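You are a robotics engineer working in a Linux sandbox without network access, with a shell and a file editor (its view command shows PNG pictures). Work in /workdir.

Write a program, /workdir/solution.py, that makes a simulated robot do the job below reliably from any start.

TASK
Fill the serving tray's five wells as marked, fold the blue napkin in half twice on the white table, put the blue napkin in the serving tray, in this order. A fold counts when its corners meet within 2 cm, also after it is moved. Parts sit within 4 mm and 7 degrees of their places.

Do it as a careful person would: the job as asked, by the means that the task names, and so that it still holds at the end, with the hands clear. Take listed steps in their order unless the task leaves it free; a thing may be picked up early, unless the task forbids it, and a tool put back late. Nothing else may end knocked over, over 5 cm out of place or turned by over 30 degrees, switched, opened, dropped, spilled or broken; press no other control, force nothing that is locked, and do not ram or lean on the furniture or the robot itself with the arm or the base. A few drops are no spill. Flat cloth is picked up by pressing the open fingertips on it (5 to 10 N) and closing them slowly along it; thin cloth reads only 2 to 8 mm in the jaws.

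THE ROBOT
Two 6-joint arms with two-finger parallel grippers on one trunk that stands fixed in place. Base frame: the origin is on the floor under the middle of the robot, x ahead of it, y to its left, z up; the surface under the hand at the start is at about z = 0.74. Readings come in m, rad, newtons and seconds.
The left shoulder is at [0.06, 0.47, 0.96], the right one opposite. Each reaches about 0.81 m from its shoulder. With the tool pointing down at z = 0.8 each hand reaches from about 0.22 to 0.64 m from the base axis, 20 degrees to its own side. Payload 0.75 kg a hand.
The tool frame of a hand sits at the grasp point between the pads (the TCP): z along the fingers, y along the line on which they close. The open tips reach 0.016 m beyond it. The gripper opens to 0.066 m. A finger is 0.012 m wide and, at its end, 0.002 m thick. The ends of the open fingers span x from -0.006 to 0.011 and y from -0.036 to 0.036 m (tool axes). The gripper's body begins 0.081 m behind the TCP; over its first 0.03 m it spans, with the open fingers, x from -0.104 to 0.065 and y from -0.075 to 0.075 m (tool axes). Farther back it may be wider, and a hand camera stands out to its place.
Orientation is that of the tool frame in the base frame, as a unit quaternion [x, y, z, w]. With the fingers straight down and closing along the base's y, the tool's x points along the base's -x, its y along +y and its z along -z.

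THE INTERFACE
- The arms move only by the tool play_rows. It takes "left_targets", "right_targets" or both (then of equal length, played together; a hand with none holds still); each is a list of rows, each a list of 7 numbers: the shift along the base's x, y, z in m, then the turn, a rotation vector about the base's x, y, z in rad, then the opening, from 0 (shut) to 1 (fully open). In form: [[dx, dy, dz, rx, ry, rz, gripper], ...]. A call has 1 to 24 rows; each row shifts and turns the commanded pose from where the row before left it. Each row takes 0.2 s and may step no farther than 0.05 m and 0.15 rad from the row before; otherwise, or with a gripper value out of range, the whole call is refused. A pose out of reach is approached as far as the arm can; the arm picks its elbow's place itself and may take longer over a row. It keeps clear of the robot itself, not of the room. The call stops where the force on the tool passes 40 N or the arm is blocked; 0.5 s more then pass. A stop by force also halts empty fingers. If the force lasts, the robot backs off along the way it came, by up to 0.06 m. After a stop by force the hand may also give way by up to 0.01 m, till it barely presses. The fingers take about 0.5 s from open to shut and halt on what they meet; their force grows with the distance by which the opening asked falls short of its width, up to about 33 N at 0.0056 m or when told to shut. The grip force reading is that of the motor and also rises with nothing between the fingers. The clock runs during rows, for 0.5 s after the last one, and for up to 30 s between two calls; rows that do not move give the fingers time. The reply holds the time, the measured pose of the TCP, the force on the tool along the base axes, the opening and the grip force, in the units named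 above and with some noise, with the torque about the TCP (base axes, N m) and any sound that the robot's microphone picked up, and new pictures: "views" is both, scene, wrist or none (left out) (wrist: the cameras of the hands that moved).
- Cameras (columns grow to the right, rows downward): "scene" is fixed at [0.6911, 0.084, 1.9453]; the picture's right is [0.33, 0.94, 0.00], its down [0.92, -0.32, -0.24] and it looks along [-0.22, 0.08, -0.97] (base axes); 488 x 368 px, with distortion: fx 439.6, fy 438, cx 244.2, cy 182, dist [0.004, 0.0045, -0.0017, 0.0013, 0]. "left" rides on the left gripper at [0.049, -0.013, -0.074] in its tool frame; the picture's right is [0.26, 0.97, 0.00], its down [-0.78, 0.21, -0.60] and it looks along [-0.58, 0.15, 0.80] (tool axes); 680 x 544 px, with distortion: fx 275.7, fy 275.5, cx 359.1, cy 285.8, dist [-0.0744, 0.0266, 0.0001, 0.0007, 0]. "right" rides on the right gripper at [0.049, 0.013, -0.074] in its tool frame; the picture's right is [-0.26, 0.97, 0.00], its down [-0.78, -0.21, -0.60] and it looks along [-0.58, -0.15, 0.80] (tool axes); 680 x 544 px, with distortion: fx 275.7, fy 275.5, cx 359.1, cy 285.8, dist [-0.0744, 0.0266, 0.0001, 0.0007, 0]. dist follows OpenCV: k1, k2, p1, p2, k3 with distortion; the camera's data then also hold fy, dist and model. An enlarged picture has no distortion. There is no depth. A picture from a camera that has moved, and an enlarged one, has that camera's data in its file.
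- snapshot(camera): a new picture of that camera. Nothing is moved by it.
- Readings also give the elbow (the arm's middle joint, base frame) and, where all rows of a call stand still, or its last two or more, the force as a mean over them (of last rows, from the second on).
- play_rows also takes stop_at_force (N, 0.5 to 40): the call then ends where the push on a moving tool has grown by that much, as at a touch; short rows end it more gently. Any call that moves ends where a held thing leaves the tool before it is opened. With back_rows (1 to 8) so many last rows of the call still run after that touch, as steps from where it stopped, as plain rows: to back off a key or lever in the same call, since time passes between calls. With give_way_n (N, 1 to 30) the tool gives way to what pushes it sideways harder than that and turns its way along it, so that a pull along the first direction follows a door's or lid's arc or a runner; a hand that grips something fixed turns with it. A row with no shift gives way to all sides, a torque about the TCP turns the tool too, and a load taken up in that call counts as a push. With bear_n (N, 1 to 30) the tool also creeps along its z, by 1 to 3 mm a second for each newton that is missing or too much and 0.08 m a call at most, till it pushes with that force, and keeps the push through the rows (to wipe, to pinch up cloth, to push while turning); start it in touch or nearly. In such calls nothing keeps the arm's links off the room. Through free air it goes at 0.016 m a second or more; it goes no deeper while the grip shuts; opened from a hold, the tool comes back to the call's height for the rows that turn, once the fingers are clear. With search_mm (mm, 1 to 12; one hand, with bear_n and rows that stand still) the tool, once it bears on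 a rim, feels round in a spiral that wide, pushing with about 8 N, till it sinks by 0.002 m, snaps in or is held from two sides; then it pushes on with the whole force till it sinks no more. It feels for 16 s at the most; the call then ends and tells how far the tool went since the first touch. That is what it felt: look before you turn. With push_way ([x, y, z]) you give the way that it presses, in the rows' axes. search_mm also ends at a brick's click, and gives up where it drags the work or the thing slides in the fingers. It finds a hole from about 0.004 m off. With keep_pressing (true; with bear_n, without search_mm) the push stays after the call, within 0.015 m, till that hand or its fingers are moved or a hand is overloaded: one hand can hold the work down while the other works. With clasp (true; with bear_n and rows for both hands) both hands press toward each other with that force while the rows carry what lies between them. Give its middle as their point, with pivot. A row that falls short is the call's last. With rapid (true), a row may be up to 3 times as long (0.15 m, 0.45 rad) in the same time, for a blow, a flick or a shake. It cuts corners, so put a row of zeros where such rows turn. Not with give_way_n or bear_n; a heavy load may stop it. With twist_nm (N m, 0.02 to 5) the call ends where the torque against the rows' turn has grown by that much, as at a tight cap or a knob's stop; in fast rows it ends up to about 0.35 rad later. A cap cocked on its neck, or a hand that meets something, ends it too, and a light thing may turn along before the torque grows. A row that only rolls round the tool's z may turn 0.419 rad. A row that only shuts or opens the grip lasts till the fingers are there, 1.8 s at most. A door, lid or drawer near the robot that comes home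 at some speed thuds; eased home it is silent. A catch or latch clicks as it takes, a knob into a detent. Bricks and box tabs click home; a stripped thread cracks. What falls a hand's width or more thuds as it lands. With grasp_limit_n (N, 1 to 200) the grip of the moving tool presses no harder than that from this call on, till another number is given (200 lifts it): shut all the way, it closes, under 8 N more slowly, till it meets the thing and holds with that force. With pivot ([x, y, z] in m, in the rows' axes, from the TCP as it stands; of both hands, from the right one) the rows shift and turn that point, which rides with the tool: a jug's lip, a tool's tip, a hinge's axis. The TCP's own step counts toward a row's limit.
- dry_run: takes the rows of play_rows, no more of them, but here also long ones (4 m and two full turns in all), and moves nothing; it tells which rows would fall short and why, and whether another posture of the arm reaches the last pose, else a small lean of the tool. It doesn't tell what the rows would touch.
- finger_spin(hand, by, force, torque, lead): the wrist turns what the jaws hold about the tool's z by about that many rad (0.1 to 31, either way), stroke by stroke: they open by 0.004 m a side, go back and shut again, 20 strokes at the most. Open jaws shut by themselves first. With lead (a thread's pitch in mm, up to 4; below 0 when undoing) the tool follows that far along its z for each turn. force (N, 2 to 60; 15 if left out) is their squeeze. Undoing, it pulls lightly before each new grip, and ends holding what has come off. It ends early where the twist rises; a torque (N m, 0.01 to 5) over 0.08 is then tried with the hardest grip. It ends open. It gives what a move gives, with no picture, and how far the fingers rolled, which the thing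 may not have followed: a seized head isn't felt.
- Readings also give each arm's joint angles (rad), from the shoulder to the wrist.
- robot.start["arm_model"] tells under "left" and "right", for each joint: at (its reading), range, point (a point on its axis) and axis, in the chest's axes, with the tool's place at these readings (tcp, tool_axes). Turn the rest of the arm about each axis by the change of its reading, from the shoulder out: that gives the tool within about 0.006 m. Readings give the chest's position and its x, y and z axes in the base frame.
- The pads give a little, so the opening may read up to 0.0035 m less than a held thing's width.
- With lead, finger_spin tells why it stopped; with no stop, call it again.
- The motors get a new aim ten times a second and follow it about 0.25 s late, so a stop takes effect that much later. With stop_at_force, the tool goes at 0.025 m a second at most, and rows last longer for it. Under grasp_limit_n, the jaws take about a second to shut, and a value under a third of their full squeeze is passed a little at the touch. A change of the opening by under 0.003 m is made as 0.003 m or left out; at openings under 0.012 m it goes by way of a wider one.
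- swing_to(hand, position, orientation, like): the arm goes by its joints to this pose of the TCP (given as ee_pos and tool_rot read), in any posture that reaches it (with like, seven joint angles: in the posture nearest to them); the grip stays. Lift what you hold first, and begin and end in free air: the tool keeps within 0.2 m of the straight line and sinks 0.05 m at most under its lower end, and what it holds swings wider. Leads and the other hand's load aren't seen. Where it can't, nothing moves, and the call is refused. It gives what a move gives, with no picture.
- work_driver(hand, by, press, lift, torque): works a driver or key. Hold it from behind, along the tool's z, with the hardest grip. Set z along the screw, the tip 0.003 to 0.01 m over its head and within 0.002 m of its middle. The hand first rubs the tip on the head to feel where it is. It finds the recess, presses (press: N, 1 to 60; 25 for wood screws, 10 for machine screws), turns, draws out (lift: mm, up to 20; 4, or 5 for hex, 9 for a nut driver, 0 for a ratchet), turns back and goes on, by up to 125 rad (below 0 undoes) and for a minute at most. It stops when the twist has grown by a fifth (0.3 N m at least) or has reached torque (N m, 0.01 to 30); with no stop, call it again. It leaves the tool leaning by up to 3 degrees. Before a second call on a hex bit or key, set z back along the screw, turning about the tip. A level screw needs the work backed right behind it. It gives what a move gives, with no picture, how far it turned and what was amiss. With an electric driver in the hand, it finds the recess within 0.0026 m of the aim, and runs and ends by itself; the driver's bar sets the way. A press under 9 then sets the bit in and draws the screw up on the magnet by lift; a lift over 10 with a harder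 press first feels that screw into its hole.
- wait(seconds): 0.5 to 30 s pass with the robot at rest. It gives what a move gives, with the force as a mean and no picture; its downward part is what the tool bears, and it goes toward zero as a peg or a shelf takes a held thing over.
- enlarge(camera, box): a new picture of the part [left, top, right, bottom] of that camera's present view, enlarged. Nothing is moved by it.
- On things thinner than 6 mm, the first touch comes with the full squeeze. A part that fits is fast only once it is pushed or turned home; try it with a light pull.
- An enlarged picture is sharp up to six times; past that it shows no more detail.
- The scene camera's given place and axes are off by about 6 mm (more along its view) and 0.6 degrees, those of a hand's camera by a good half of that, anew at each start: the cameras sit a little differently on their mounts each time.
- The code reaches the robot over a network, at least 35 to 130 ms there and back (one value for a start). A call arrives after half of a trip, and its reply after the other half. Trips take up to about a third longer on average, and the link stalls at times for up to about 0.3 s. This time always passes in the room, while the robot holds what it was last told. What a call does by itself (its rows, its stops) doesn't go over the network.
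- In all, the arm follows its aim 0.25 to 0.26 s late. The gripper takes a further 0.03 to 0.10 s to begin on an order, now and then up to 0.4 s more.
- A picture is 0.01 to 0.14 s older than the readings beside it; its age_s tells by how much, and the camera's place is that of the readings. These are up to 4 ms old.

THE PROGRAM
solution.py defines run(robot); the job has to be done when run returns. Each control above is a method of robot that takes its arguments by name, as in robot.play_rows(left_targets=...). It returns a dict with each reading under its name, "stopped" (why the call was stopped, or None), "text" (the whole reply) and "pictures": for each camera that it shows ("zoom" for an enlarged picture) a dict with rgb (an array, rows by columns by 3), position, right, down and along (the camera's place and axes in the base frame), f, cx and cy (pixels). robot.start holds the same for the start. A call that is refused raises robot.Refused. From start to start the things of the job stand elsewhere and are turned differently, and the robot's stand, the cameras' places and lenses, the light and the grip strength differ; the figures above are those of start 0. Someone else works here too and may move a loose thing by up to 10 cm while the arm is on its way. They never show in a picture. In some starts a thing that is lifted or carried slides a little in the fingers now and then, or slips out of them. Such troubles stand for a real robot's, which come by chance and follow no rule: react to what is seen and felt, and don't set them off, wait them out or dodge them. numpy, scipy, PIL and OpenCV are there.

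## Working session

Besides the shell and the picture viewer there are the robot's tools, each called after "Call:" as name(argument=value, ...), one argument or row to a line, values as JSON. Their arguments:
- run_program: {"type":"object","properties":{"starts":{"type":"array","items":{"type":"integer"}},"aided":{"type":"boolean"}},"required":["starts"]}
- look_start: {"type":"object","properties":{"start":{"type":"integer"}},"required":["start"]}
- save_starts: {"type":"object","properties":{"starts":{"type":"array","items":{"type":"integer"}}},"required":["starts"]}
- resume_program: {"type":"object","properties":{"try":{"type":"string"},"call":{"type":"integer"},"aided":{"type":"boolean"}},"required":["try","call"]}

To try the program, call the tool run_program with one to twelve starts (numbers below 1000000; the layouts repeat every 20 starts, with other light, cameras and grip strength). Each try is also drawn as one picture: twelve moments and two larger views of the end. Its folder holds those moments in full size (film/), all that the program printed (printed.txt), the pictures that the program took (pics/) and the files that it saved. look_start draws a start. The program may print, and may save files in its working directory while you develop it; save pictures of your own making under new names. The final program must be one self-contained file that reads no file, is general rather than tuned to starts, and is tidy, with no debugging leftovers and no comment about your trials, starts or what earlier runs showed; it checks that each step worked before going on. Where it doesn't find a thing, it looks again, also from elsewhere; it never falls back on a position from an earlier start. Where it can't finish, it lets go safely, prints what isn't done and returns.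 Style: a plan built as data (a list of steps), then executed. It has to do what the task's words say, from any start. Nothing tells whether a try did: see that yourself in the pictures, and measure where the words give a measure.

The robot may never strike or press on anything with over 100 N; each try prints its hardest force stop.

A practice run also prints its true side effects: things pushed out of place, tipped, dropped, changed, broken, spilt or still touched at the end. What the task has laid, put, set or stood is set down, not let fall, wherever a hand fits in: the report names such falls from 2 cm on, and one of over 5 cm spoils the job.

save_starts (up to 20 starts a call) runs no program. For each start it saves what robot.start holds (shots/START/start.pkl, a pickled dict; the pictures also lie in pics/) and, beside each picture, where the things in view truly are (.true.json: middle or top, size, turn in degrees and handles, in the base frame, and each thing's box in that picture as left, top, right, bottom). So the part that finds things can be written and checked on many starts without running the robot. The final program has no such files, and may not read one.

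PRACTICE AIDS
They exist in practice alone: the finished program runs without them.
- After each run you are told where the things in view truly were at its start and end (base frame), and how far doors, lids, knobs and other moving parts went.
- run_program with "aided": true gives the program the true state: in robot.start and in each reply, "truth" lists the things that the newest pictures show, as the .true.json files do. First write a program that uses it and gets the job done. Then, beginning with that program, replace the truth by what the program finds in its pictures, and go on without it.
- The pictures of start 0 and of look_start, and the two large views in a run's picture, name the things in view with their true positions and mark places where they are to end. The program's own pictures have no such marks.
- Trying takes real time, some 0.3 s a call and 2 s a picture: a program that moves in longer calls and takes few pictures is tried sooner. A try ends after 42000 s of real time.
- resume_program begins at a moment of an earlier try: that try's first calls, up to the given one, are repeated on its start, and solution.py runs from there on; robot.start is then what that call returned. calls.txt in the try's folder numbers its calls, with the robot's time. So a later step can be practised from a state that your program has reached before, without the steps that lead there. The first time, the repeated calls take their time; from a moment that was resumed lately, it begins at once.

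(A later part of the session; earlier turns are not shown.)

View /workdir/dev/m_left0.png

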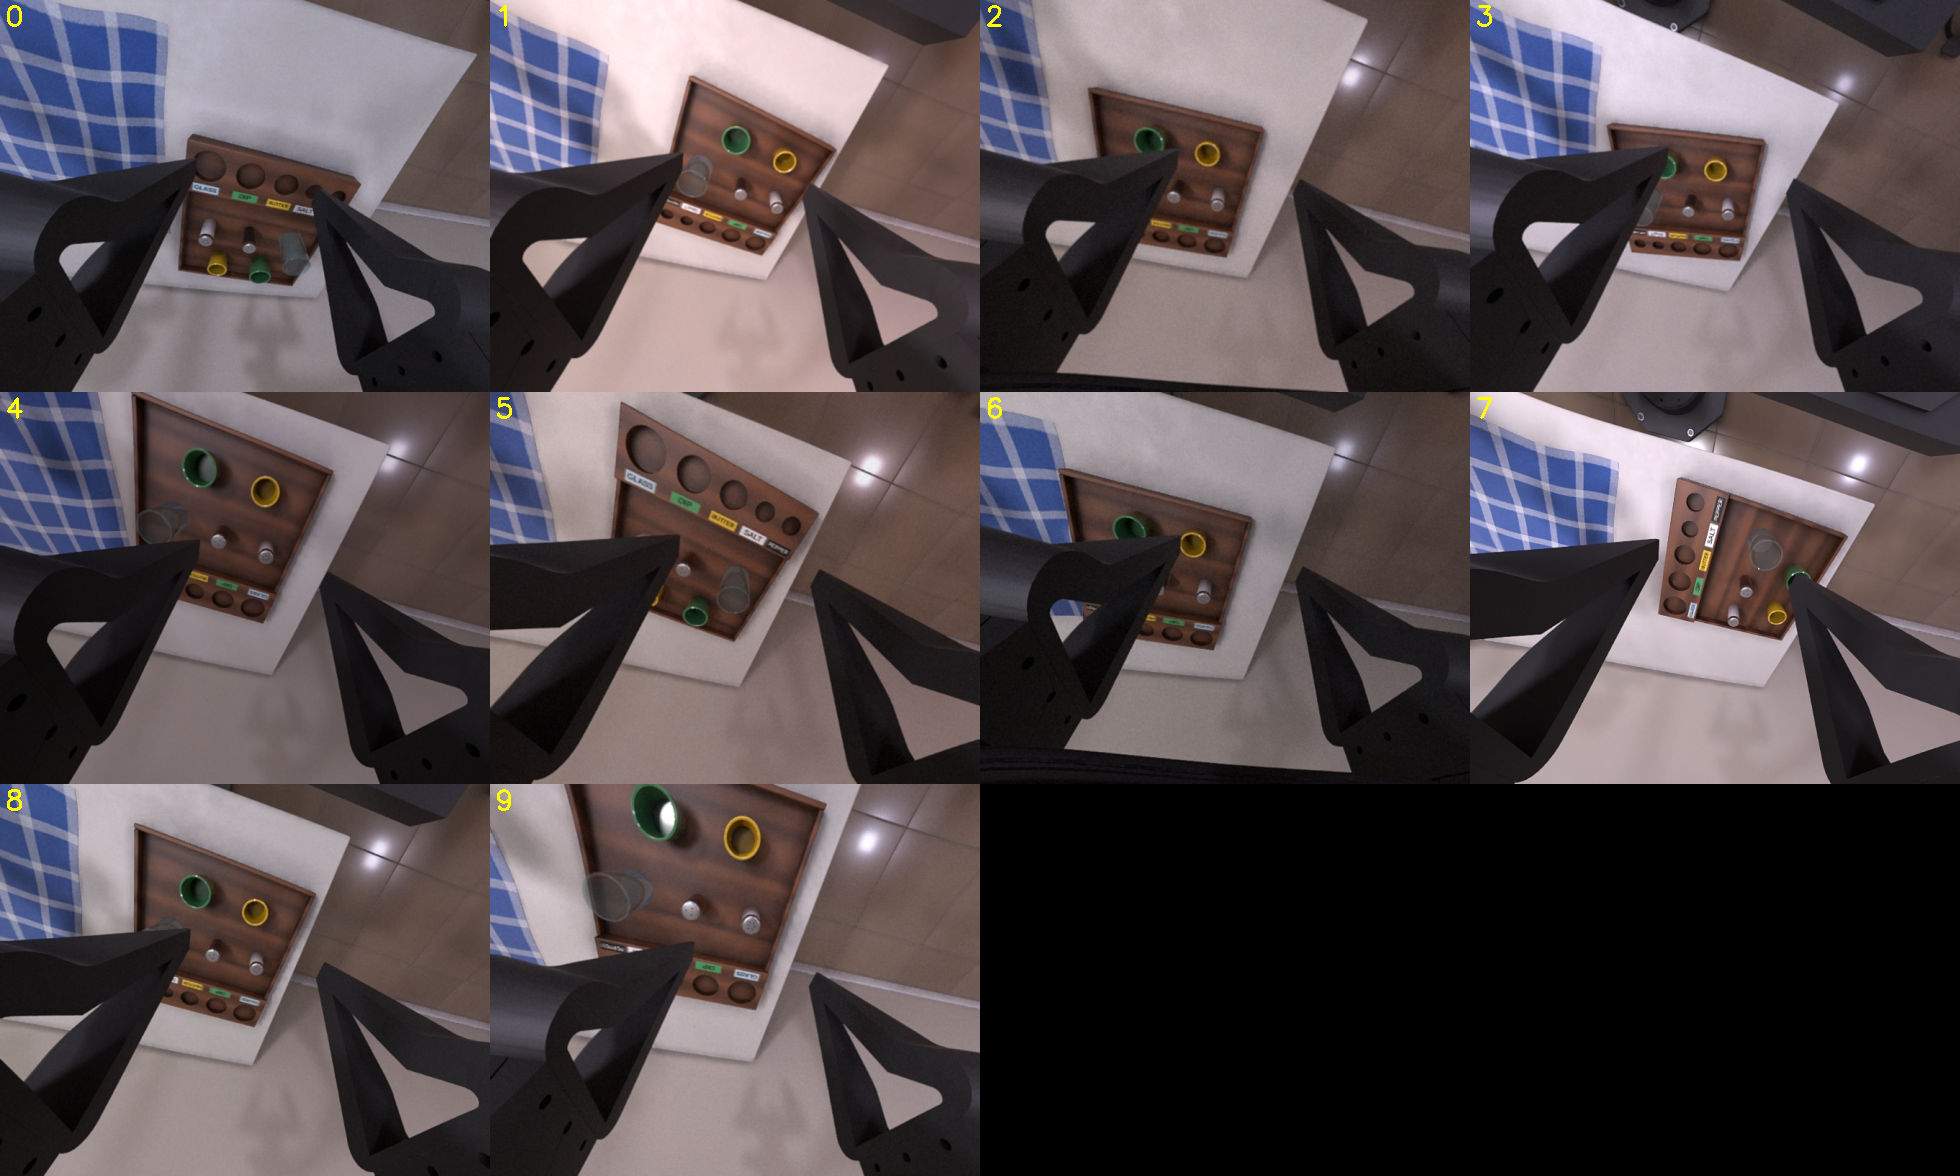

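```bash
cd /workdir; python3 -c "
import json,pickle,numpy as np
from scipy.spatial.transform import Rotation as Ro
np.set_printoptions(precision=4,suppress=True,linewidth=200)
for s in range(20):
    d=pickle.load(open(f'shots/{s}/start.pkl','rb'))
    for h in ('left','right'):
        p=d['pictures'][h];R=Ro.from_quat(d[h+'_tool_rot']).as_matrix()
        print(s,h[0],R.T@(p['position']-d[h+'_ee_pos']),R.T@p['along'],R.T@p['right'],p['f'],p['cx'],p['cy'],p['dist'][:2],p['rgb'].shape,p['model'])
for s in range(20):
    d=pickle.load(open(f'shots/{s}/start.pkl','rb'))
    p=d['pictures']['scene'];print(s,p['f'],p['rgb'].shape,p['dist'],p['model'], d['arm_model']['left']['point'][1],d['arm_model']['right']['point'][1],d['left_width'])
"
```

```text
0 l [ 0.0486 -0.0128 -0.0728] [-0.577   0.1508  0.8028] [0.2556 0.9668 0.0023] 275.7 359.1 285.8 [-0.0744  0.0266] (544, 680, 3) radial
0 r [ 0.0488  0.0132 -0.0736] [-0.5756 -0.1539  0.8031] [-0.2563  0.9666  0.0014] 275.7 359.1 285.8 [-0.0744  0.0266] (544, 680, 3) radial
1 l [ 0.0492 -0.0129 -0.0731] [-0.5772  0.1533  0.8021] [ 0.2554  0.9669 -0.001 ] 275.7 359.1 285.8 [-0.0744  0.0266] (544, 680, 3) radial
1 r [ 0.0486  0.0133 -0.0735] [-0.5758 -0.1507  0.8035] [-0.2558  0.9667 -0.0021] 275.7 359.1 285.8 [-0.0744  0.0266] (544, 680, 3) radial
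2 l [ 0.0485 -0.0126 -0.0734] [-0.5771  0.1517  0.8025] [0.2544 0.9671 0.    ] 275.7 359.1 285.8 [-0.0744  0.0266] (544, 680, 3) radial
2 r [ 0.0483  0.0127 -0.0736] [-0.5754 -0.1523  0.8036] [-0.2551  0.9669  0.0006] 275.7 359.1 285.8 [-0.0744  0.0266] (544, 680, 3) radial
3 l [ 0.0485 -0.0131 -0.0732] [-0.5777  0.151   0.8022] [0.2553 0.9669 0.002 ] 275.7 359.1 285.8 [-0.0744  0.0266] (544, 680, 3) radial
3 r [ 0.0487  0.0125 -0.0737] [-0.5778 -0.152   0.8019] [-0.256   0.9667 -0.0013] 275.7 359.1 285.8 [-0.0744  0.0266] (544, 680, 3) radial
4 l [ 0.0484 -0.0127 -0.0732] [-0.5765  0.1504  0.8031] [0.2556 0.9667 0.0023] 275.7 359.1 285.8 [-0.0744  0.0266] (544, 680, 3) radial
4 r [ 0.048   0.0129 -0.0735] [-0.5761 -0.1552  0.8025] [-0.2561  0.9667  0.003 ] 275.7 359.1 285.8 [-0.0744  0.0266] (544, 680, 3) radial
5 l [ 0.0484 -0.0127 -0.073 ] [-0.5775  0.1529  0.8019] [0.2558 0.9668 0.    ] 275.7 359.1 285.8 [-0.0744  0.0266] (544, 680, 3) radial
5 r [ 0.0489  0.0129 -0.0737] [-0.5771 -0.1544  0.802 ] [-0.2571  0.9664  0.0011] 275.7 359.1 285.8 [-0.0744  0.0266] (544, 680, 3) radial
6 l [ 0.0488 -0.0129 -0.073 ] [-0.5782  0.1526  0.8015] [0.2568 0.9665 0.0014] 275.7 359.1 285.8 [-0.0744  0.0266] (544, 680, 3) radial
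6 r [ 0.0482  0.013  -0.0735] [-0.5771 -0.1514  0.8026] [-0.2545  0.9671 -0.0005] 275.7 359.1 285.8 [-0.0744  0.0266] (544, 680, 3) radial
7 l [ 0.0485 -0.0128 -0.0725] [-0.5778  0.1533  0.8016] [ 0.2553  0.9668 -0.0009] 275.7 359.1 285.8 [-0.0744  0.0266] (544, 680, 3) radial
7 r [ 0.0486  0.0126 -0.0735] [-0.5774 -0.1541  0.8019] [-0.2562  0.9666  0.0014] 275.7 359.1 285.8 [-0.0744  0.0266] (544, 680, 3) radial
8 l [ 0.0485 -0.0125 -0.073 ] [-0.5762  0.1514  0.8032] [ 0.2541  0.9672 -0.0001] 275.7 359.1 285.8 [-0.0744  0.0266] (544, 680, 3) radial
8 r [ 0.0479  0.0132 -0.0733] [-0.5764 -0.1535  0.8027] [-0.2561  0.9666  0.0009] 275.7 359.1 285.8 [-0.0744  0.0266] (544, 680, 3) radial
9 l [ 0.0486 -0.0126 -0.0733] [-0.5749  0.1541  0.8035] [ 0.2574  0.9663 -0.0011] 275.7 359.1 285.8 [-0.0744  0.0266] (544, 680, 3) radial
9 r [ 0.0489  0.0132 -0.0736] [-0.577  -0.1515  0.8026] [-0.2558  0.9668 -0.0013] 275.7 359.1 285.8 [-0.0744  0.0266] (544, 680, 3) radial
10 l [ 0.0486 -0.0133 -0.0728] [-0.576   0.1527  0.8029] [0.2565 0.9665 0.0003] 275.7 359.1 285.8 [-0.0744  0.0266] (544, 680, 3) radial
10 r [ 0.0491  0.0129 -0.0735] [-0.5765 -0.1511  0.803 ] [-0.2542  0.9671 -0.0007] 275.7 359.1 285.8 [-0.0744  0.0266] (544, 680, 3) radial
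11 l [ 0.0487 -0.013  -0.0728] [-0.5777  0.1527  0.8018] [ 0.2556  0.9667 -0.    ] 275.7 359.1 285.8 [-0.0744  0.0266] (544, 680, 3) radial
11 r [ 0.0489  0.0134 -0.0735] [-0.5771 -0.1527  0.8023] [-0.2569  0.9664 -0.0008] 275.7 359.1 285.8 [-0.0744  0.0266] (544, 680, 3) radial
12 l [ 0.0487 -0.0129 -0.0732] [-0.5776  0.1531  0.8018] [0.2566 0.9665 0.0004] 275.7 359.1 285.8 [-0.0744  0.0266] (544, 680, 3) radial
12 r [ 0.0488  0.0132 -0.0735] [-0.5775 -0.1531  0.8018] [-0.257   0.9664 -0.0006] 275.7 359.1 285.8 [-0.0744  0.0266] (544, 680, 3) radial
13 l [ 0.0486 -0.0129 -0.0731] [-0.5762  0.1517  0.803 ] [0.2548 0.967  0.0001] 275.7 359.1 285.8 [-0.0744  0.0266] (544, 680, 3) radial
13 r [ 0.048   0.0128 -0.0734] [-0.5742 -0.1526  0.8044] [-0.2561  0.9667  0.0008] 275.7 359.1 285.8 [-0.0744  0.0266] (544, 680, 3) radial
14 l [ 0.0488 -0.0129 -0.0729] [-0.5773  0.152   0.8021] [ 0.2545  0.967  -0.0001] 275.7 359.1 285.8 [-0.0744  0.0266] (544, 680, 3) radial
14 r [ 0.0488  0.0129 -0.0733] [-0.5755 -0.1526  0.8034] [-0.2562  0.9666  0.0001] 275.7 359.1 285.8 [-0.0744  0.0266] (544, 680, 3) radial
15 l [ 0.0483 -0.0127 -0.0729] [-0.5751  0.1528  0.8036] [ 0.2552  0.9668 -0.0012] 275.7 359.1 285.8 [-0.0744  0.0266] (544, 680, 3) radial
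15 r [ 0.0485  0.0128 -0.0734] [-0.5754 -0.1524  0.8035] [-0.2558  0.9668  0.0001] 275.7 359.1 285.8 [-0.0744  0.0266] (544, 680, 3) radial
16 l [ 0.0486 -0.0128 -0.0733] [-0.5774  0.1536  0.802 ] [ 0.2556  0.9668 -0.0012] 275.7 359.1 285.8 [-0.0744  0.0266] (544, 680, 3) radial
16 r [ 0.0479  0.013  -0.0735] [-0.5769 -0.1518  0.8027] [-0.2566  0.9666 -0.0015] 275.7 359.1 285.8 [-0.0744  0.0266] (544, 680, 3) radial
17 l [ 0.0488 -0.0128 -0.0729] [-0.5777  0.1525  0.8019] [0.2567 0.9664 0.0012] 275.7 359.1 285.8 [-0.0744  0.0266] (544, 680, 3) radial
17 r [ 0.0483  0.0127 -0.0735] [-0.577  -0.1522  0.8025] [-0.2559  0.9667 -0.0006] 275.7 359.1 285.8 [-0.0744  0.0266] (544, 680, 3) radial
18 l [ 0.0485 -0.0132 -0.0733] [-0.577   0.1515  0.8025] [0.2553 0.9669 0.0011] 275.7 359.1 285.8 [-0.0744  0.0266] (544, 680, 3) radial
18 r [ 0.0489  0.0127 -0.0736] [-0.5776 -0.1555  0.8014] [-0.2576  0.9662  0.0018] 275.7 359.1 285.8 [-0.0744  0.0266] (544, 680, 3) radial
19 l [ 0.0484 -0.0128 -0.073 ] [-0.5774  0.1525  0.8021] [ 0.2551  0.9669 -0.    ] 275.7 359.1 285.8 [-0.0744  0.0266] (544, 680, 3) radial
19 r [ 0.0484  0.0135 -0.0733] [-0.5764 -0.1539  0.8027] [-0.2577  0.9662  0.0001] 275.7 359.1 285.8 [-0.0744  0.0266] (544, 680, 3) radial
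0 439.6 (368, 488, 3) [ 0.004   0.0045 -0.0017  0.0013  0.    ] radial [0.06, 0.47, 0.0] [0.06, -0.47, 0.0] 0.0661
1 403.4 (368, 488, 3) [ 0.004   0.0045 -0.0017  0.0013  0.    ] radial [0.06, 0.47, 0.0] [0.06, -0.47, 0.0] 0.066
2 305.2 (368, 488, 3) [ 0.004   0.0045 -0.0017  0.0013  0.    ] radial [0.06, 0.47, 0.0] [0.06, -0.47, 0.0] 0.0661
3 320.7 (368, 488, 3) [ 0.004   0.0045 -0.0017  0.0013  0.    ] radial [0.06, 0.47, 0.0] [0.06, -0.47, 0.0] 0.066
4 361.4 (368, 488, 3) [ 0.004   0.0045 -0.0017  0.0013  0.    ] radial [0.06, 0.47, 0.0] [0.06, -0.47, 0.0] 0.0661
5 424.0 (368, 488, 3) [ 0.004   0.0045 -0.0017  0.0013  0.    ] radial [0.06, 0.47, 0.0] [0.06, -0.47, 0.0] 0.0661
6 428.8 (368, 488, 3) [ 0.004   0.0045 -0.0017  0.0013  0.    ] radial [0.06, 0.47, 0.0] [0.06, -0.47, 0.0] 0.066
7 449.9 (368, 488, 3) [ 0.004   0.0045 -0.0017  0.0013  0.    ] radial [0.06, 0.47, 0.0] [0.06, -0.47, 0.0] 0.066
8 426.1 (368, 488, 3) [ 0.004   0.0045 -0.0017  0.0013  0.    ] radial [0.06, 0.47, 0.0] [0.06, -0.47, 0.0] 0.0659
9 488.8 (368, 488, 3) [ 0.004   0.0045 -0.0017  0.0013  0.    ] radial [0.06, 0.47, 0.0] [0.06, -0.47, 0.0] 0.066
10 406.9 (368, 488, 3) [ 0.004   0.0045 -0.0017  0.0013  0.    ] radial [0.06, 0.47, 0.0] [0.06, -0.47, 0.0] 0.066
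11 338.2 (368, 488, 3) [ 0.004   0.0045 -0.0017  0.0013  0.    ] radial [0.06, 0.47, 0.0] [0.06, -0.47, 0.0] 0.066
12 454.5 (368, 488, 3) [ 0.004   0.0045 -0.0017  0.0013  0.    ] radial [0.06, 0.47, 0.0] [0.06, -0.47, 0.0] 0.0659
13 381.4 (368, 488, 3) [ 0.004   0.0045 -0.0017  0.0013  0.    ] radial [0.06, 0.47, 0.0] [0.06, -0.47, 0.0] 0.066
14 366.9 (368, 488, 3) [ 0.004   0.0045 -0.0017  0.0013  0.    ] radial [0.06, 0.47, 0.0] [0.06, -0.47, 0.0] 0.0659
15 421.9 (368, 488, 3) [ 0.004   0.0045 -0.0017  0.0013  0.    ] radial [0.06, 0.47, 0.0] [0.06, -0.47, 0.0] 0.0659
16 422.8 (368, 488, 3) [ 0.004   0.0045 -0.0017  0.0013  0.    ] radial [0.06, 0.47, 0.0] [0.06, -0.47, 0.0] 0.066
17 468.1 (368, 488, 3) [ 0.004   0.0045 -0.0017  0.0013  0.    ] radial [0.06, 0.47, 0.0] [0.06, -0.47, 0.0] 0.066
18 443.4 (368, 488, 3) [ 0.004   0.0045 -0.0017  0.0013  0.    ] radial [0.06, 0.47, 0.0] [0.06, -0.47, 0.0] 0.0659
19 454.2 (368, 488, 3) [ 0.004   0.0045 -0.0017  0.0013  0.    ] radial [0.06, 0.47, 0.0] [0.06, -0.47, 0.0] 0.0659
```

Call:
look_start(
  start=9,
)

```text
t: 0.0
left_ee_pos: [0.4067, 0.4346, 0.9996]
left_tool_rot: [0.001, 1.0, 0.002, -0.009]
left_contact_force: [-0.1, 0.2, 0.0]
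left_wrist_torque: [0.02, 0.04, -0.01]
left_width: 0.066
left_grasp_force: 0.1
left_joint angles: [0.101, -0.003, 0.0, 1.778, -0.002, 1.388, 0.099]
left_elbow: [0.1179, 0.4641, 1.2599]
right_ee_pos: [0.2856, 0.0188, 0.9503]
right_tool_rot: [-0.004, 1.0, -0.011, -0.006]
right_contact_force: [0.7, 0.1, 0.7]
right_wrist_torque: [-0.02, -0.01, -0.02]
right_width: 0.066
right_grasp_force: 0.1
right_joint angles: [1.138, 0.724, 0.0, 0.829, 0.002, 1.613, 1.131]
right_elbow: [0.1621, -0.249, 1.1449]
chest position: [-0.0002, 0.0, 0.96]
chest axes: [[1.0, 0.0, 0.0], [0.0, 1.0, 0.0], [0.0, 0.0, 1.0]]
pictures: runs/002_start9/pics/000_scene.png, runs/002_start9/pics/000_right.png, runs/002_start9/pics/000_left.png
```

View /workdir/runs/002_start9/pics/000_scene.png

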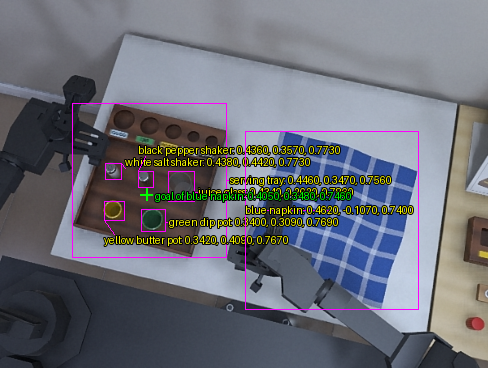

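View /workdir/shots/5/pics/000_left.png

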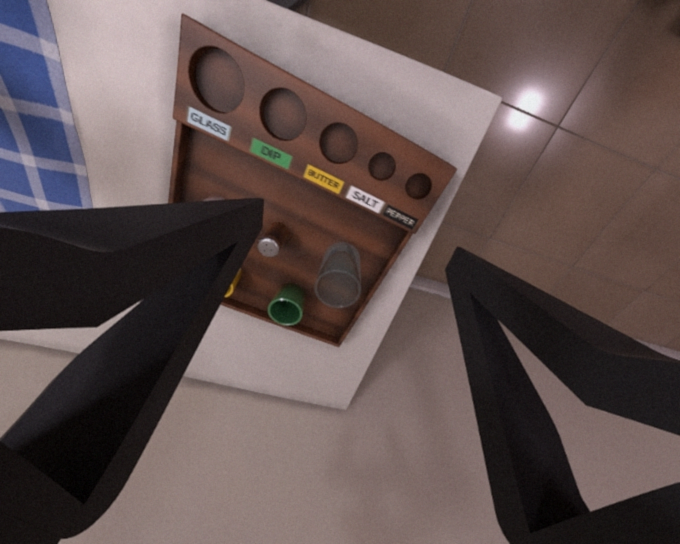

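```bash
cd /workdir; cat > solution.py <<'E'
import numpy as np, pickle, os, time
from scipy.spatial.transform import Rotation as Ro
def show(r,h='left'):
    print(round(r['t'],2), r[h+'_ee_pos'], r[h+'_tool_rot'], r[h+'_contact_force'], r[h+'_width'], r['stopped'])
def run(robot):
    print(os.getcwd())
    s=robot.start
    print(s.keys()); print(s.get('truth'))
    r=robot.enlarge(camera='scene',box=[70,100,230,260]); print(r['text']); print({k:(v if k!='rgb' else v.shape) for k,v in r['pictures']['zoom'].items()})
    r=robot.enlarge(camera='scene',box=[105,100,185,160]); print(r['text'])
    r=robot.enlarge(camera='scene',box=[155,110,235,170])
    r=robot.enlarge(camera='scene',box=[100,160,180,220])
    r=robot.enlarge(camera='left',box=[200,170,540,340]); print(r['text']); print({k:(v if k!='rgb' else v.shape) for k,v in r['pictures']['zoom'].items()})
    r=robot.play_rows(left_targets=[[0.02,-0.02,-0.015,0,0,0,1]]*5,views='wrist'); print(r['text']); show(r)
    for i in range(3):
        r=robot.play_rows(left_targets=[[0,0,0,0,0,0,1]]*2); show(r)
    for i in range(6):
        r=robot.play_rows(left_targets=[[0.001,0,0,0,0,0,1]]); show(r)
    for i in range(6):
        r=robot.play_rows(left_targets=[[-0.001,0,0,0,0,0,1]]); show(r)
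    for i in range(6):
        r=robot.play_rows(left_targets=[[0,0.001,0,0,0,0,1]]); show(r)
    for i in range(6):
        r=robot.play_rows(left_targets=[[0,0,0.001,0,0,0,1]]); show(r)
    for i in range(6):
        r=robot.play_rows(left_targets=[[0,0,-0.001,0,0,0,1]]); show(r)
    r=robot.play_rows(left_targets=[[0.02,0,-0.015,0,0,0,1]]*3,views='wrist'); show(r)
    r=robot.play_rows(left_targets=[[0.0,0,0,0,0,0,0.5]]*3,views='wrist'); show(r)
    r=robot.play_rows(left_targets=[[0.0,0,0,0,0,0,0.0]]*3,views='both'); show(r)
    print(r['text'])
    r=robot.dry_run(left_targets=[[0.2,0,0,0,0,0,0.0]]); print(r)
E
```

```text
(no output)
```

Call:
run_program(
  starts=[9],
  aided=true,
)

```text
start 9: the program ran to its end; ended at 32 s after 43 calls; force stops 0; side effects: none; picture: runs/003_start9/film.png
truly, at the start (base frame, m): serving tray middle [0.446, 0.347, 0.756], turned -91.0 degrees; juice glass middle [0.434, 0.262, 0.786], turned -91.0 degrees; green dip pot middle [0.34, 0.309, 0.769], turned -91.0 degrees; yellow butter pot middle [0.342, 0.409, 0.767], turned -91.0 degrees; white salt shaker middle [0.438, 0.442, 0.773], turned -91.0 degrees; black pepper shaker middle [0.436, 0.357, 0.773], turned -91.0 degrees; blue napkin middle [0.462, -0.107, 0.74], its own corners [[0.293, 0.095, 0.741], [0.264, -0.267, 0.741], [0.623, -0.302, 0.741], [0.651, 0.06, 0.741]], 100% lying open; white table top [0.52, 0.08, 0.74], turned -90.0 degrees; serving tray top [0.405, 0.348, 0.746], turned -91.0 degrees
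truly, at the end (base frame, m): serving tray middle [0.446, 0.347, 0.756], turned -91.0 degrees; juice glass middle [0.434, 0.262, 0.786], turned -91.0 degrees; green dip pot middle [0.34, 0.309, 0.769], turned -91.0 degrees; yellow butter pot middle [0.342, 0.409, 0.767], turned -91.0 degrees; white salt shaker middle [0.438, 0.442, 0.773], turned -91.0 degrees; black pepper shaker middle [0.436, 0.357, 0.773], turned -91.0 degrees; blue napkin middle [0.462, -0.107, 0.74], its own corners [[0.293, 0.095, 0.741], [0.264, -0.267, 0.741], [0.623, -0.302, 0.741], [0.651, 0.06, 0.741]], 100% lying open; white table top [0.52, 0.08, 0.74], turned -90.0 degrees; serving tray top [0.405, 0.348, 0.746], turned -91.0 degrees
04, -0.012]
left_contact_force: [-11.4, 3.2, -0.4]
left_mean force: [-10.99, 2.72, 0.46]
left_wrist_torque: [-0.05, -0.08, 0.05]
left_width: 0.0
left_grasp_force: 17.4
left_joint angles: [0.251, 0.681, 0.0, 1.161, -0.003, 1.326, 0.25]
left_elbow: [0.2878, 0.411, 1.1561]
right_ee_pos: [0.2856, 0.019, 0.9498]
right_tool_rot: [-0.003, 1.0, -0.01, -0.005]
right_contact_force: [-0.5, 0.0, -0.4]
right_mean force: [-0.16, -0.11, 0.04]
right_wrist_torque: [0.04, -0.02, 0.03]
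right_width: 0.066
right_grasp_force: 0.1
right_joint angles: [1.138, 0.724, 0.0, 0.831, 0.002, 1.609, 1.131]
right_elbow: [0.1621, -0.249, 1.1449]
left joints allow a turn about the tool's z of: [3.316, -2.793]
chest position: [-0.0002, 0.0, 0.96]
chest axes: [[1.0, 0.0, 0.0], [0.0, 1.0, 0.0], [0.0, 0.0, 1.0]]
{'stopped': None, 'text': 'left hand would fall short: row 1 (row 1: the arm is stretched; short by 0.13 m and 0.0 rad; no clear posture reaches the last pose from here)', 'left hand would fall short': 'row 1 (row 1: the arm is stretched; short by 0.13 m and 0.0 rad; no clear posture reaches the last pose from here)', 'truth': [{'name': 'serving tray', 'centre': [0.446, 0.347, 0.756], 'size': [0.3, 0.33, 0.032], 'yaw': -91.0, 'tilt': 0, 'foot_top_z': [0.74, 0.772]}, {'name': 'juice glass', 'centre': [0.434, 0.262, 0.786], 'size': [0.056, 0.055, 0.08], 'yaw': -91.0, 'tilt': 0, 'foot_top_z': [0.746, 0.826]}, {'name': 'green dip pot', 'centre': [0.34, 0.309, 0.769], 'size': [0.05, 0.049, 0.046], 'yaw': -91.0, 'tilt': 0, 'foot_top_z': [0.746, 0.792]}, {'name': 'yellow butter pot', 'centre': [0.342, 0.409, 0.767], 'size': [0.043, 0.042, 0.042], 'yaw': -91.0, 'tilt': 0, 'foot_top_z': [0.746, 0.788]}, {'name': 'white salt shaker', 'centre': [0.438, 0.442, 0.773], 'size': [0.027, 0.027, 0.055], 'yaw': -91.0, 'tilt': 0, 'foot_top_z': [0.746, 0.801]}, {'name': 'black pepper shaker', 'centre': [0.436, 0.357, 0.773], 'size': [0.027, 0.027, 0.055], 'yaw': -91.0, 'tilt': 0, 'foot_top_z': [0.746, 0.801]}, {'name': 'blue napkin', 'centre': [0.462, -0.107, 0.74], 'corners': [[0.293, 0.095, 0.741], [0.264, -0.267, 0.741], [0.623, -0.302, 0.741], [0.651, 0.06, 0.741]], 'top_z': 0.742, 'own_corners': [[0.293, 0.095, 0.741], [0.264, -0.267, 0.741], [0.623, -0.302, 0.741], [0.651, 0.06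, 0.741]], 'lies_open': 1.0}, {'name': 'white table', 'top': [0.52, 0.08, 0.74], 'size': [0.9, 0.61], 'yaw': -90.0}, {'name': 'serving tray', 'top': [0.405, 0.348, 0.746], 'size': [0.282, 0.23], 'yaw': -91.0}], 'pictures': {}}
```

```bash
cd /workdir; ls -R runs/003_start9; cut -c1-400 runs/003_start9/printed.txt; head -20 runs/003_start9/calls.txt
```

```text
runs/003_start9:
calls.txt
film
film.png
pics
printed.txt
solution.py

runs/003_start9/film:
00_0s.png
01_6s.png
02_6s.png
03_11s.png
04_16s.png
05_16s.png
06_22s.png
07_22s.png
08_27s.png
09_32s.png
10_32s.png
11_32s.png

runs/003_start9/pics:
000_left.json
000_left.png
000_right.json
000_right.png
000_scene.json
000_scene.png
001_zoom.json
001_zoom.png
002_zoom.json
002_zoom.png
003_zoom.json
003_zoom.png
004_zoom.json
004_zoom.png
005_zoom.json
005_zoom.png
006_left.json
006_left.png
045_left.json
045_left.png
046_left.json
046_left.png
047_left.json
047_left.png
047_scene.json
047_scene.png
/workdir/runs/003_start9
dict_keys(['stopped', 'text', 't', 'left_ee_pos', 'left_tool_rot', 'left_contact_force', 'left_wrist_torque', 'left_width', 'left_grasp_force', 'left_joint angles', 'left_elbow', 'right_ee_pos', 'right_tool_rot', 'right_contact_force', 'right_wrist_torque', 'right_width', 'right_grasp_force', 'right_joint angles', 'right_elbow', 'chest position', 'chest axes', 'truth', 'pictures', 'arm_model'])
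[{'name': 'serving tray', 'centre': [0.446, 0.347, 0.756], 'size': [0.3, 0.33, 0.032], 'yaw': -91.0, 'tilt': 0, 'foot_top_z': [0.74, 0.772]}, {'name': 'juice glass', 'centre': [0.434, 0.262, 0.786], 'size': [0.056, 0.055, 0.08], 'yaw': -91.0, 'tilt': 0, 'foot_top_z': [0.746, 0.826]}, {'name': 'green dip pot', 'centre': [0.34, 0.309, 0.769], 'size': [0.05, 0.049, 0.046], 'yaw': -91.0, 'tilt': 0, 'f
2.32 times; it has an f, cx and cy of its own
{'position': array([0.1754, 0.0447, 1.9332]), 'right': array([ 0.2259, -0.9741,  0.    ]), 'down': array([-0.9396, -0.2179, -0.264 ]), 'along': array([ 0.2572,  0.0596, -0.9645]), 'f': 1132.8, 'cx': 462.5, 'cy': 190.5, 'age_s': 0.082, 'rgb': (372, 488, 3)}
6.10 times; it has an f, cx and cy of its own
1.93 times; it has an f, cx and cy of its own
{'position': array([0.3593, 0.4218, 1.0737]), 'right': array([-0.2554,  0.9668,  0.0095]), 'down': array([0.7876, 0.2024, 0.582 ]), 'along': array([ 0.5607,  0.1561, -0.8132]), 'f': 532.0, 'cx': 317.8, 'cy': 334.6, 'age_s': 0.039, 'rgb': (545, 680, 3)}
t: 1.9
left_ee_pos: [0.5029, 0.3378, 0.9228]
left_tool_rot: [0.003, 1.0, 0.004, -0.011]
left_contact_force: [-8.9, 3.0, -1.8]
left_wrist_torque: [0.08, -0.06, -0.12]
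left_width: 0.066
left_grasp_force: 0.0
left_joint angles: [0.29, 0.431, 0.0, 1.428, 0.0, 1.309, 0.284]
left_elbow: [0.232, 0.4188, 1.2079]
right_ee_pos: [0.2857, 0.0192, 0.95]
right_tool_rot: [-0.003, 1.0, -0.01, -0.005]
right_contact_force: [0.1, -0.8, 0.3]
right_wrist_torque: [0.11, 0.02, 0.01]
right_width: 0.066
right_grasp_force: 0.1
right_joint angles: [1.138, 0.724, 0.0, 0.831, 0.002, 1.609, 1.131]
right_elbow: [0.1621, -0.249, 1.1449]
left joints allow a turn about the tool's z of: [3.316, -2.618]
chest position: [-0.0002, 0.0, 0.96]
chest axes: [[1.0, 0.0, 0.0], [0.0, 1.0, 0.0], [0.0, 0.0, 1.0]]
1.9 [0.5029, 0.3378, 0.9228] [0.003, 1.0, 0.004, -0.011] [-8.9, 3.0, -1.8] 0.066 None
2.9 [0.5039, 0.3374, 0.9227] [0.003, 1.0, 0.004, -0.011] [-9.4, 3.6, -1.0] 0.066 None
3.9 [0.5041, 0.3373, 0.9228] [0.003, 1.0, 0.004, -0.011] [-8.0, 2.8, -1.0] 0.066 None
4.8 [0.5042, 0.3373, 0.9228] [0.002, 1.0, 0.004, -0.01] [-9.0, 3.3, -1.0] 0.066 None
5.6 [0.5052, 0.3369, 0.9226] [0.003, 1.0, 0.004, -0.011] [-10.7, 2.8, -0.7] 0.066 None
6.4 [0.5061, 0.3365, 0.922] [0.003, 1.0, 0.004, -0.011] [-8.9, 3.1, -1.0] 0.066 None
7.1 [0.5065, 0.3363, 0.9224] [0.003, 1.0, 0.004, -0.011] [-9.2, 2.7, -0.4] 0.066 None
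7.9 [0.5073, 0.3362, 0.9219] [0.003, 1.0, 0.004, -0.011] [-10.0, 4.1, -1.2] 0.066 None
8.7 [0.5081, 0.3361, 0.9221] [0.003, 1.0, 0.004, -0.011] [-10.2, 2.8, -0.9] 0.066 None
9.4 [0.5094, 0.3357, 0.9224] [0.003, 1.0, 0.004, -0.011] [-9.4, 3.1, -0.5] 0.066 None
10.2 [0.5095, 0.3357, 0.9225] [0.003, 1.0, 0.003, -0.01] [-9.3, 2.6, -1.1] 0.066 None
10.9 [0.5097, 0.3356, 0.9225] [0.003, 1.0, 0.003, -0.01] [-1.6, 0.7, 1.1] 0.066 None
11.7 [0.5099, 0.3356, 0.9224] [0.003, 1.0, 0.003, -0.01] [1.2, 0.3, 1.3] 0.066 None
12.5 [0.5096, 0.3355, 0.9217] [0.003, 1.0, 0.003, -0.01] [3.9, -1.4, 1.3] 0.066 None
13.2 [0.5084, 0.3358, 0.9197] [0.003, 1.0, 0.003, -0.012] [7.4, -1.4, 0.3] 0.066 None
14.0 [0.5072, 0.3363, 0.9185] [0.002, 1.0, 0.003, -0.014] [8.7, -2.2, 0.6] 0.066 None
14.8 [0.5063, 0.3363, 0.9171] [0.002, 1.0, 0.004, -0.015] [8.2, -2.5, 0.7] 0.066 None
15.5 [0.5063, 0.3363, 0.9171] [0.002, 1.0, 0.004, -0.015] [5.6, -1.7, -1.1] 0.066 None
16.3 [0.5063, 0.3364, 0.9171] [0.002, 1.0, 0.004, -0.015] [7.1, -3.1, -0.4] 0.066 None
17.1 [0.5063, 0.3368, 0.9171] [0.002, 1.0, 0.004, -0.015] [8.7, -2.6, -0.6] 0.066 None
17.8 [0.506, 0.3383, 0.9168] [0.001, 1.0, 0.004, -0.016] [11.3, -2.5, -0.2] 0.066 None
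18.6 [0.5059, 0.3389, 0.9164] [0.001, 1.0, 0.004, -0.016] [10.4, -3.2, -0.7] 0.066 None
19.4 [0.506, 0.3394, 0.9164] [0.001, 1.0, 0.004, -0.016] [10.1, -2.9, -0.1] 0.066 None
20.1 [0.5058, 0.3397, 0.9164] [0.001, 1.0, 0.004, -0.017] [7.6, -1.3, -1.3] 0.066 None
20.9 [0.5054, 0.3399, 0.9165] [0.001, 1.0, 0.005, -0.018] [8.5, -2.9, -1.9] 0.066 None
21.7 [0.5044, 0.3403, 0.9167] [0.001, 1.0, 0.005, -0.02] [2.0, -1.3, -3.2] 0.066 None
22.4 [0.5038, 0.3402, 0.9168] [0.001, 1.0, 0.006, -0.022] [1.8, -1.1, -3.0] 0.066 None
23.2 [0.5033, 0.3403, 0.9171] [0.001, 1.0, 0.006, -0.023] [1.4, -0.5, -4.4] 0.066 None
23.9 [0.5035, 0.3405, 0.9176] [0.001, 1.0, 0.006, -0.023] [0.3, -1.0, -3.9] 0.066 None
24.7 [0.5043, 0.3404, 0.918] [0.001, 1.0, 0.005, -0.021] [2.7, -0.9, -2.6] 0.066 None
25.5 [0.5048, 0.3401, 0.9179] [0.001, 1.0, 0.005, -0.019] [4.7, -1.6, -2.0] 0.066 None
26.2 [0.5053, 0.34, 0.9179] [0.001, 1.0, 0.004, -0.017] [6.4, -2.2, -1.6] 0.066 None
27.0 [0.5057, 0.3399, 0.9181] [0.001, 1.0, 0.004, -0.017] [4.1, -2.7, -0.9] 0.066 None
27.8 [0.5061, 0.3398, 0.9181] [0.0, 1.0, 0.004, -0.016] [4.8, -1.1, -1.3] 0.066 None
28.9 [0.5617, 0.3408, 0.8755] [0.0, 1.0, 0.003, -0.012] [-10.6, 3.4, -0.2] 0.066 None
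30.7 [0.5631, 0.3409, 0.8757] [0.001, 1.0, 0.004, -0.01] [-7.0, 1.7, 1.6] 0.0329 None
32.1 [0.5626, 0.3411, 0.8754] [0.001, 1.0, 0.004, -0.012] [-11.4, 3.2, -0.4] 0.0 None
t: 32.1
left_ee_pos: [0.5626, 0.3411, 0.8754]
left_tool_rot: [0.001, 1.0, 0.004, -0.012]
left_contact_force: [-11.4, 3.2, -0.4]
left_mean force: [-10.99, 2.72, 0.46]
left_wrist_torque: [-0.05, -0.08, 0.05]
left_width: 0.0
left_grasp_force: 17.4
left_joint angles: [0.251, 0.681, 0.0, 1.161, -0.003, 1.326, 0.25]
left_elbow: [0.2878, 0.411, 1.1561]
right_ee_pos: [0.2856, 0.019, 0.9498]
right_tool_rot: [-0.003, 1.0, -0.01, -0.005]
right_contact_force: [-0.5, 0.0, -0.4]
right_mean force: [-0.16, -0.11, 0.04]
right_wrist_torque: [0.04, -0.02, 0.03]
right_width: 0.066
right_grasp_force: 0.1
right_joint angles: [1.138, 0.724, 0.0, 0.831, 0.002, 1.609, 1.131]
right_elbow: [0.1621, -0.249, 1.1449]
left joints allow a turn about the tool's z of: [3.316, -2.793]
chest position: [-0.0002, 0.0, 0.96]
chest axes: [[1.0, 0.0, 0.0], [0.0, 1.0, 0.0], [0.0, 0.0, 1.0]]
{'stopped': None, 'text': 'left hand would fall short: row 1 (row 1: the arm is stretched; short by 0.13 m and 0.0 rad; no clear posture reaches the last pose from here)', 'left hand would fall short': 'row 1 (row 1: the arm is stretched; short by 0.13 m and 0.0 rad; no clear posture reaches the last pose from here)', 'truth': [{'name': 'serving tray', 'centre': [0.446, 0.347, 0.756], 'size': [0.3
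1 0.1 s enlarge
2 0.1 s enlarge
3 0.2 s enlarge
4 0.3 s enlarge
5 0.3 s enlarge
6 1.9 s play_rows
7 2.9 s play_rows
8 3.9 s play_rows
9 4.8 s play_rows
10 5.6 s play_rows
11 6.4 s play_rows
12 7.1 s play_rows
13 7.9 s play_rows
14 8.7 s play_rows
15 9.4 s play_rows
16 10.2 s play_rows
17 10.9 s play_rows
18 11.7 s play_rows
19 12.5 s play_rows
20 13.2 s play_rows
```

```bash
cd /workdir; cat > dev/tile.py <<'E'
import sys, cv2, numpy as np, os
def tile(files,out,cols=3,w=640):
    ims=[]
    for f in files:
        im=cv2.imread(f) if isinstance(f,str) else f
        s=w/im.shape[1]; im=cv2.resize(im,None,fx=s,fy=s,interpolation=cv2.INTER_AREA if s<1 else cv2.INTER_CUBIC)
        if isinstance(f,str): cv2.putText(im,os.path.basename(f)[:-4],(4,16),0,0.55,(0,255,255),1,cv2.LINE_AA)
        ims.append(im)
    h=max(i.shape[0] for i in ims)
    ims=[np.pad(i[:,:w],((0,h-i.shape[0]),(0,max(0,w-i.shape[1])),(0,0))) for i in ims]
    while len(ims)%cols: ims.append(np.zeros_like(ims[0]))
    cv2.imwrite(out,np.vstack([np.hstack(ims[i:i+cols]) for i in range(0,len(ims),cols)]))
if __name__=='__main__':
    tile(sys.argv[3:],'/workdir/dev/t.png',int(sys.argv[1]),int(sys.argv[2]))
E
cd runs/003_start9/pics; python3 /workdir/dev/tile.py 3 600 001_zoom.png 002_zoom.png 003_zoom.png 004_zoom.png 005_zoom.png 006_left.png 045_left.png 046_left.png 047_left.png
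```

```text
(no output)
```

View /workdir/dev/t.png

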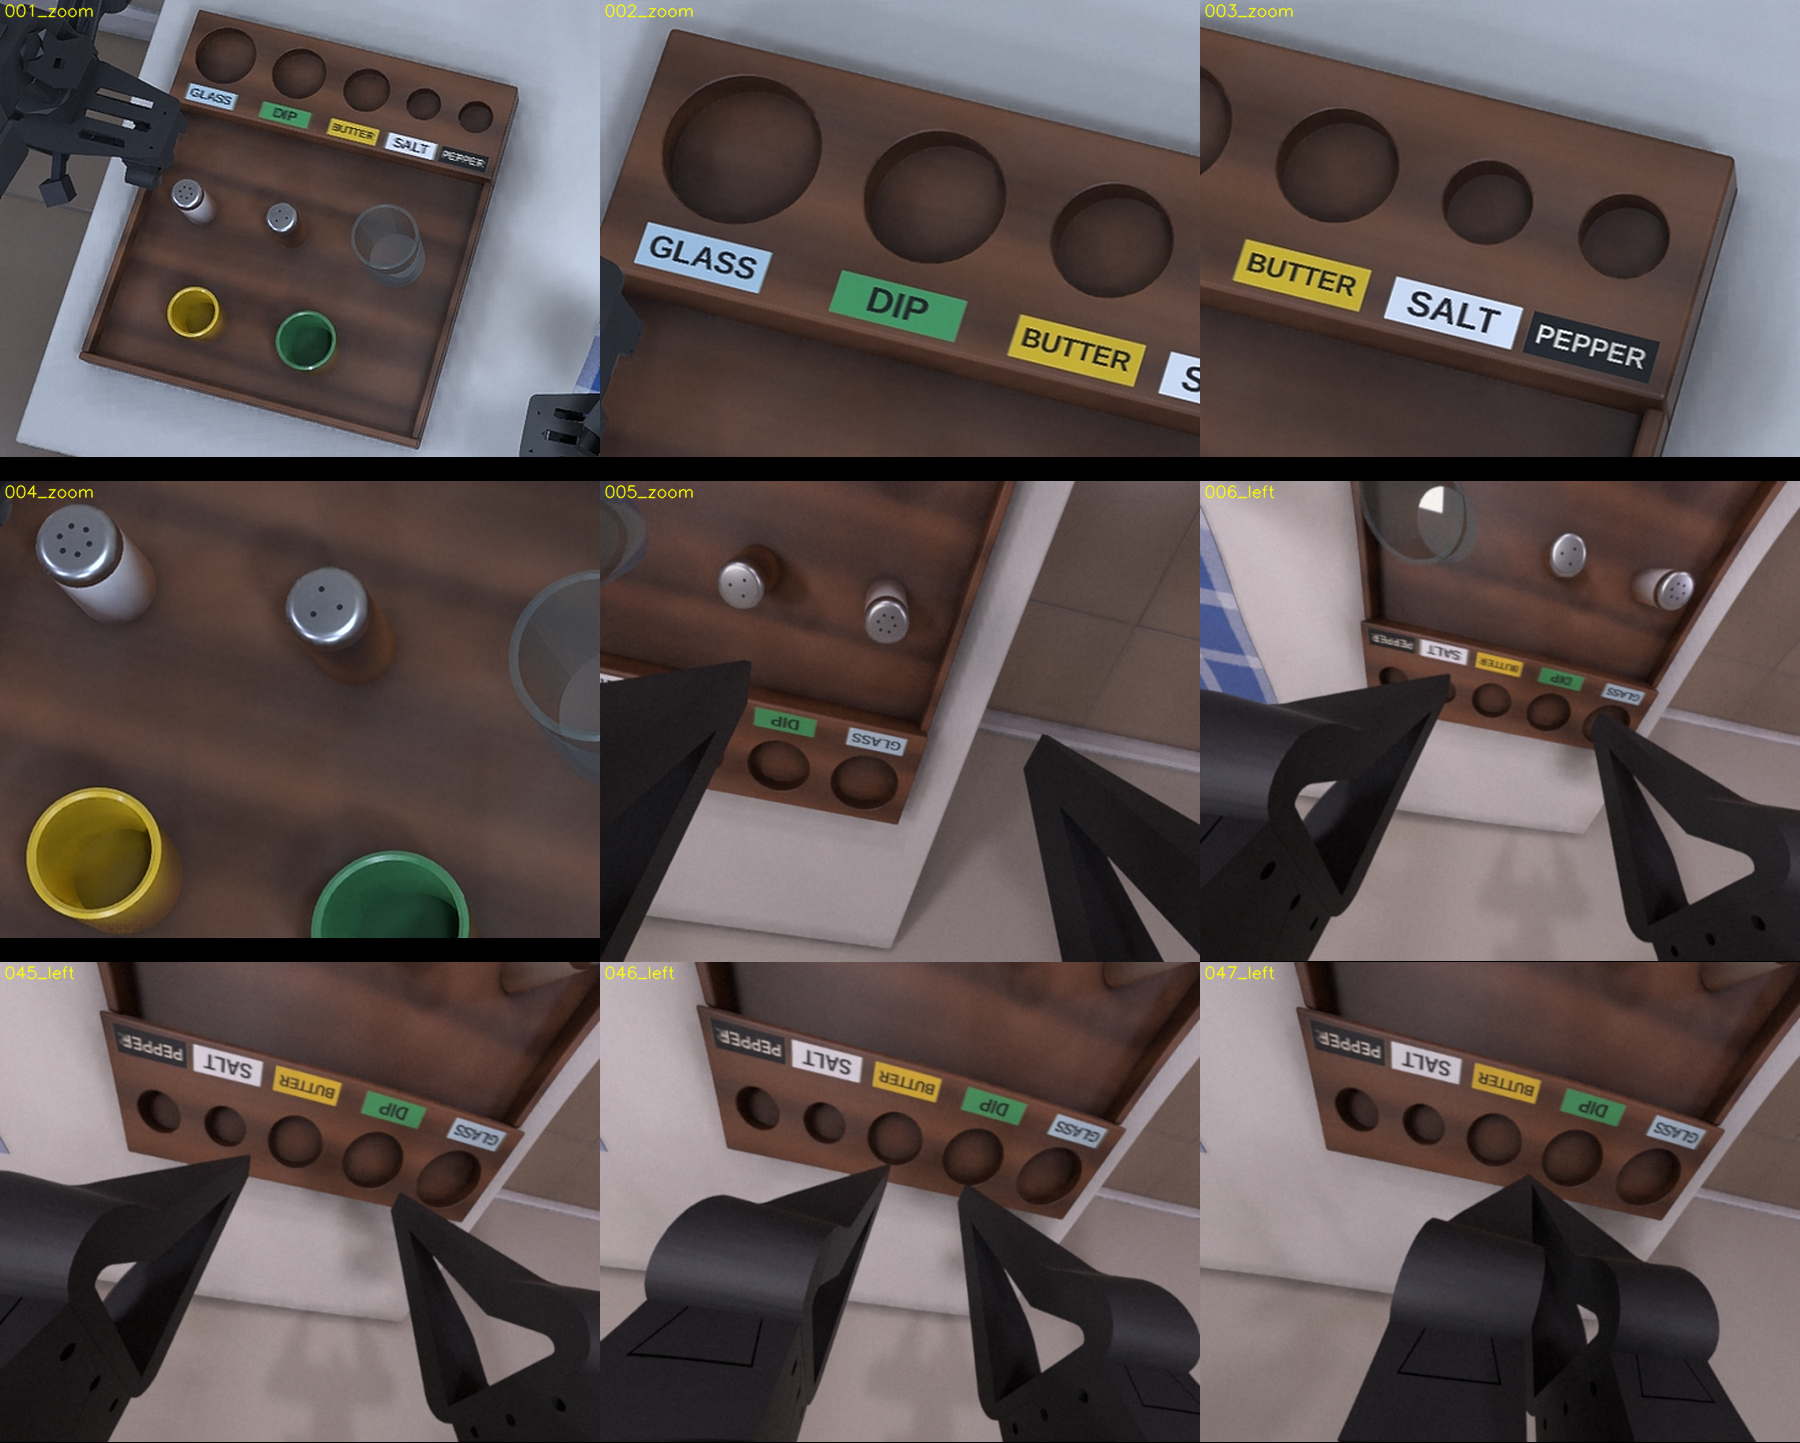

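```bash
cd /workdir; cat > dev/util.py <<'E'
import json, pickle, numpy as np, cv2
np.set_printoptions(precision=4,suppress=True,linewidth=200)
def loadpic(path):
    path=path[:-4] if path.endswith('.png') else path
    p=json.load(open(path+'.json'))
    for k in ('position','right','down','along','dist'):
        if k in p: p[k]=np.array(p[k],float)
    p['rgb']=cv2.imread(path+'.png')[:,:,::-1].copy()
    return p
def start(s): return pickle.load(open(f'/workdir/shots/{s}/start.pkl','rb'))
def truth(s):
    T={}
    for t in json.load(open(f'/workdir/shots/{s}/pics/000_scene.true.json'))['things']: T.setdefault(t['name'],t)
    return T
def proj(p,X):
    X=np.asarray(X,float); d=X-p['position']
    z=d@p['along']; x=d@p['right']/z; y=d@p['down']/z
    if 'dist' in p:
        k1,k2,p1,p2,k3=p['dist']; r=x*x+y*y; g=1+r*(k1+r*(k2+r*k3))
        x,y=x*g+2*p1*x*y+p2*(r+2*x*x), y*g+p1*(r+2*y*y)+2*p2*x*y
    return np.stack([p['f']*x+p['cx'],p.get('fy',p['f'])*y+p['cy']],-1)
def ortho(p,c,yaw,z,xr,yr,res):
    a=np.radians(yaw); u=np.arange(xr[0],xr[1],res); v=np.arange(yr[1],yr[0],-res)
    U,V=np.meshgrid(u,v)
    X=np.stack([c[0]+U*np.cos(a)-V*np.sin(a),c[1]+U*np.sin(a)+V*np.cos(a),U*0+z],-1)
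    m=proj(p,X).astype(np.float32)
    return cv2.remap(p['rgb'],m[...,0],m[...,1],cv2.INTER_CUBIC)
E
python3 - <<'E'
import sys; sys.path.insert(0,'/workdir/dev')
from util import *
ims=[]
for n in ('002','003'):
    p=loadpic(f'/workdir/runs/003_start9/pics/{n}_zoom')
    o=ortho(p,(0.446,0.347),-91,0.772,(-0.18,0.18),(0.04,0.19),0.0002)
    o=np.clip((o/255.)**0.7*300,0,255).astype(np.uint8)
    ims.append(o)
cv2.imwrite('/workdir/dev/t.png',np.vstack(ims)[:,:,::-1])
E
```

```text
(no output)
```

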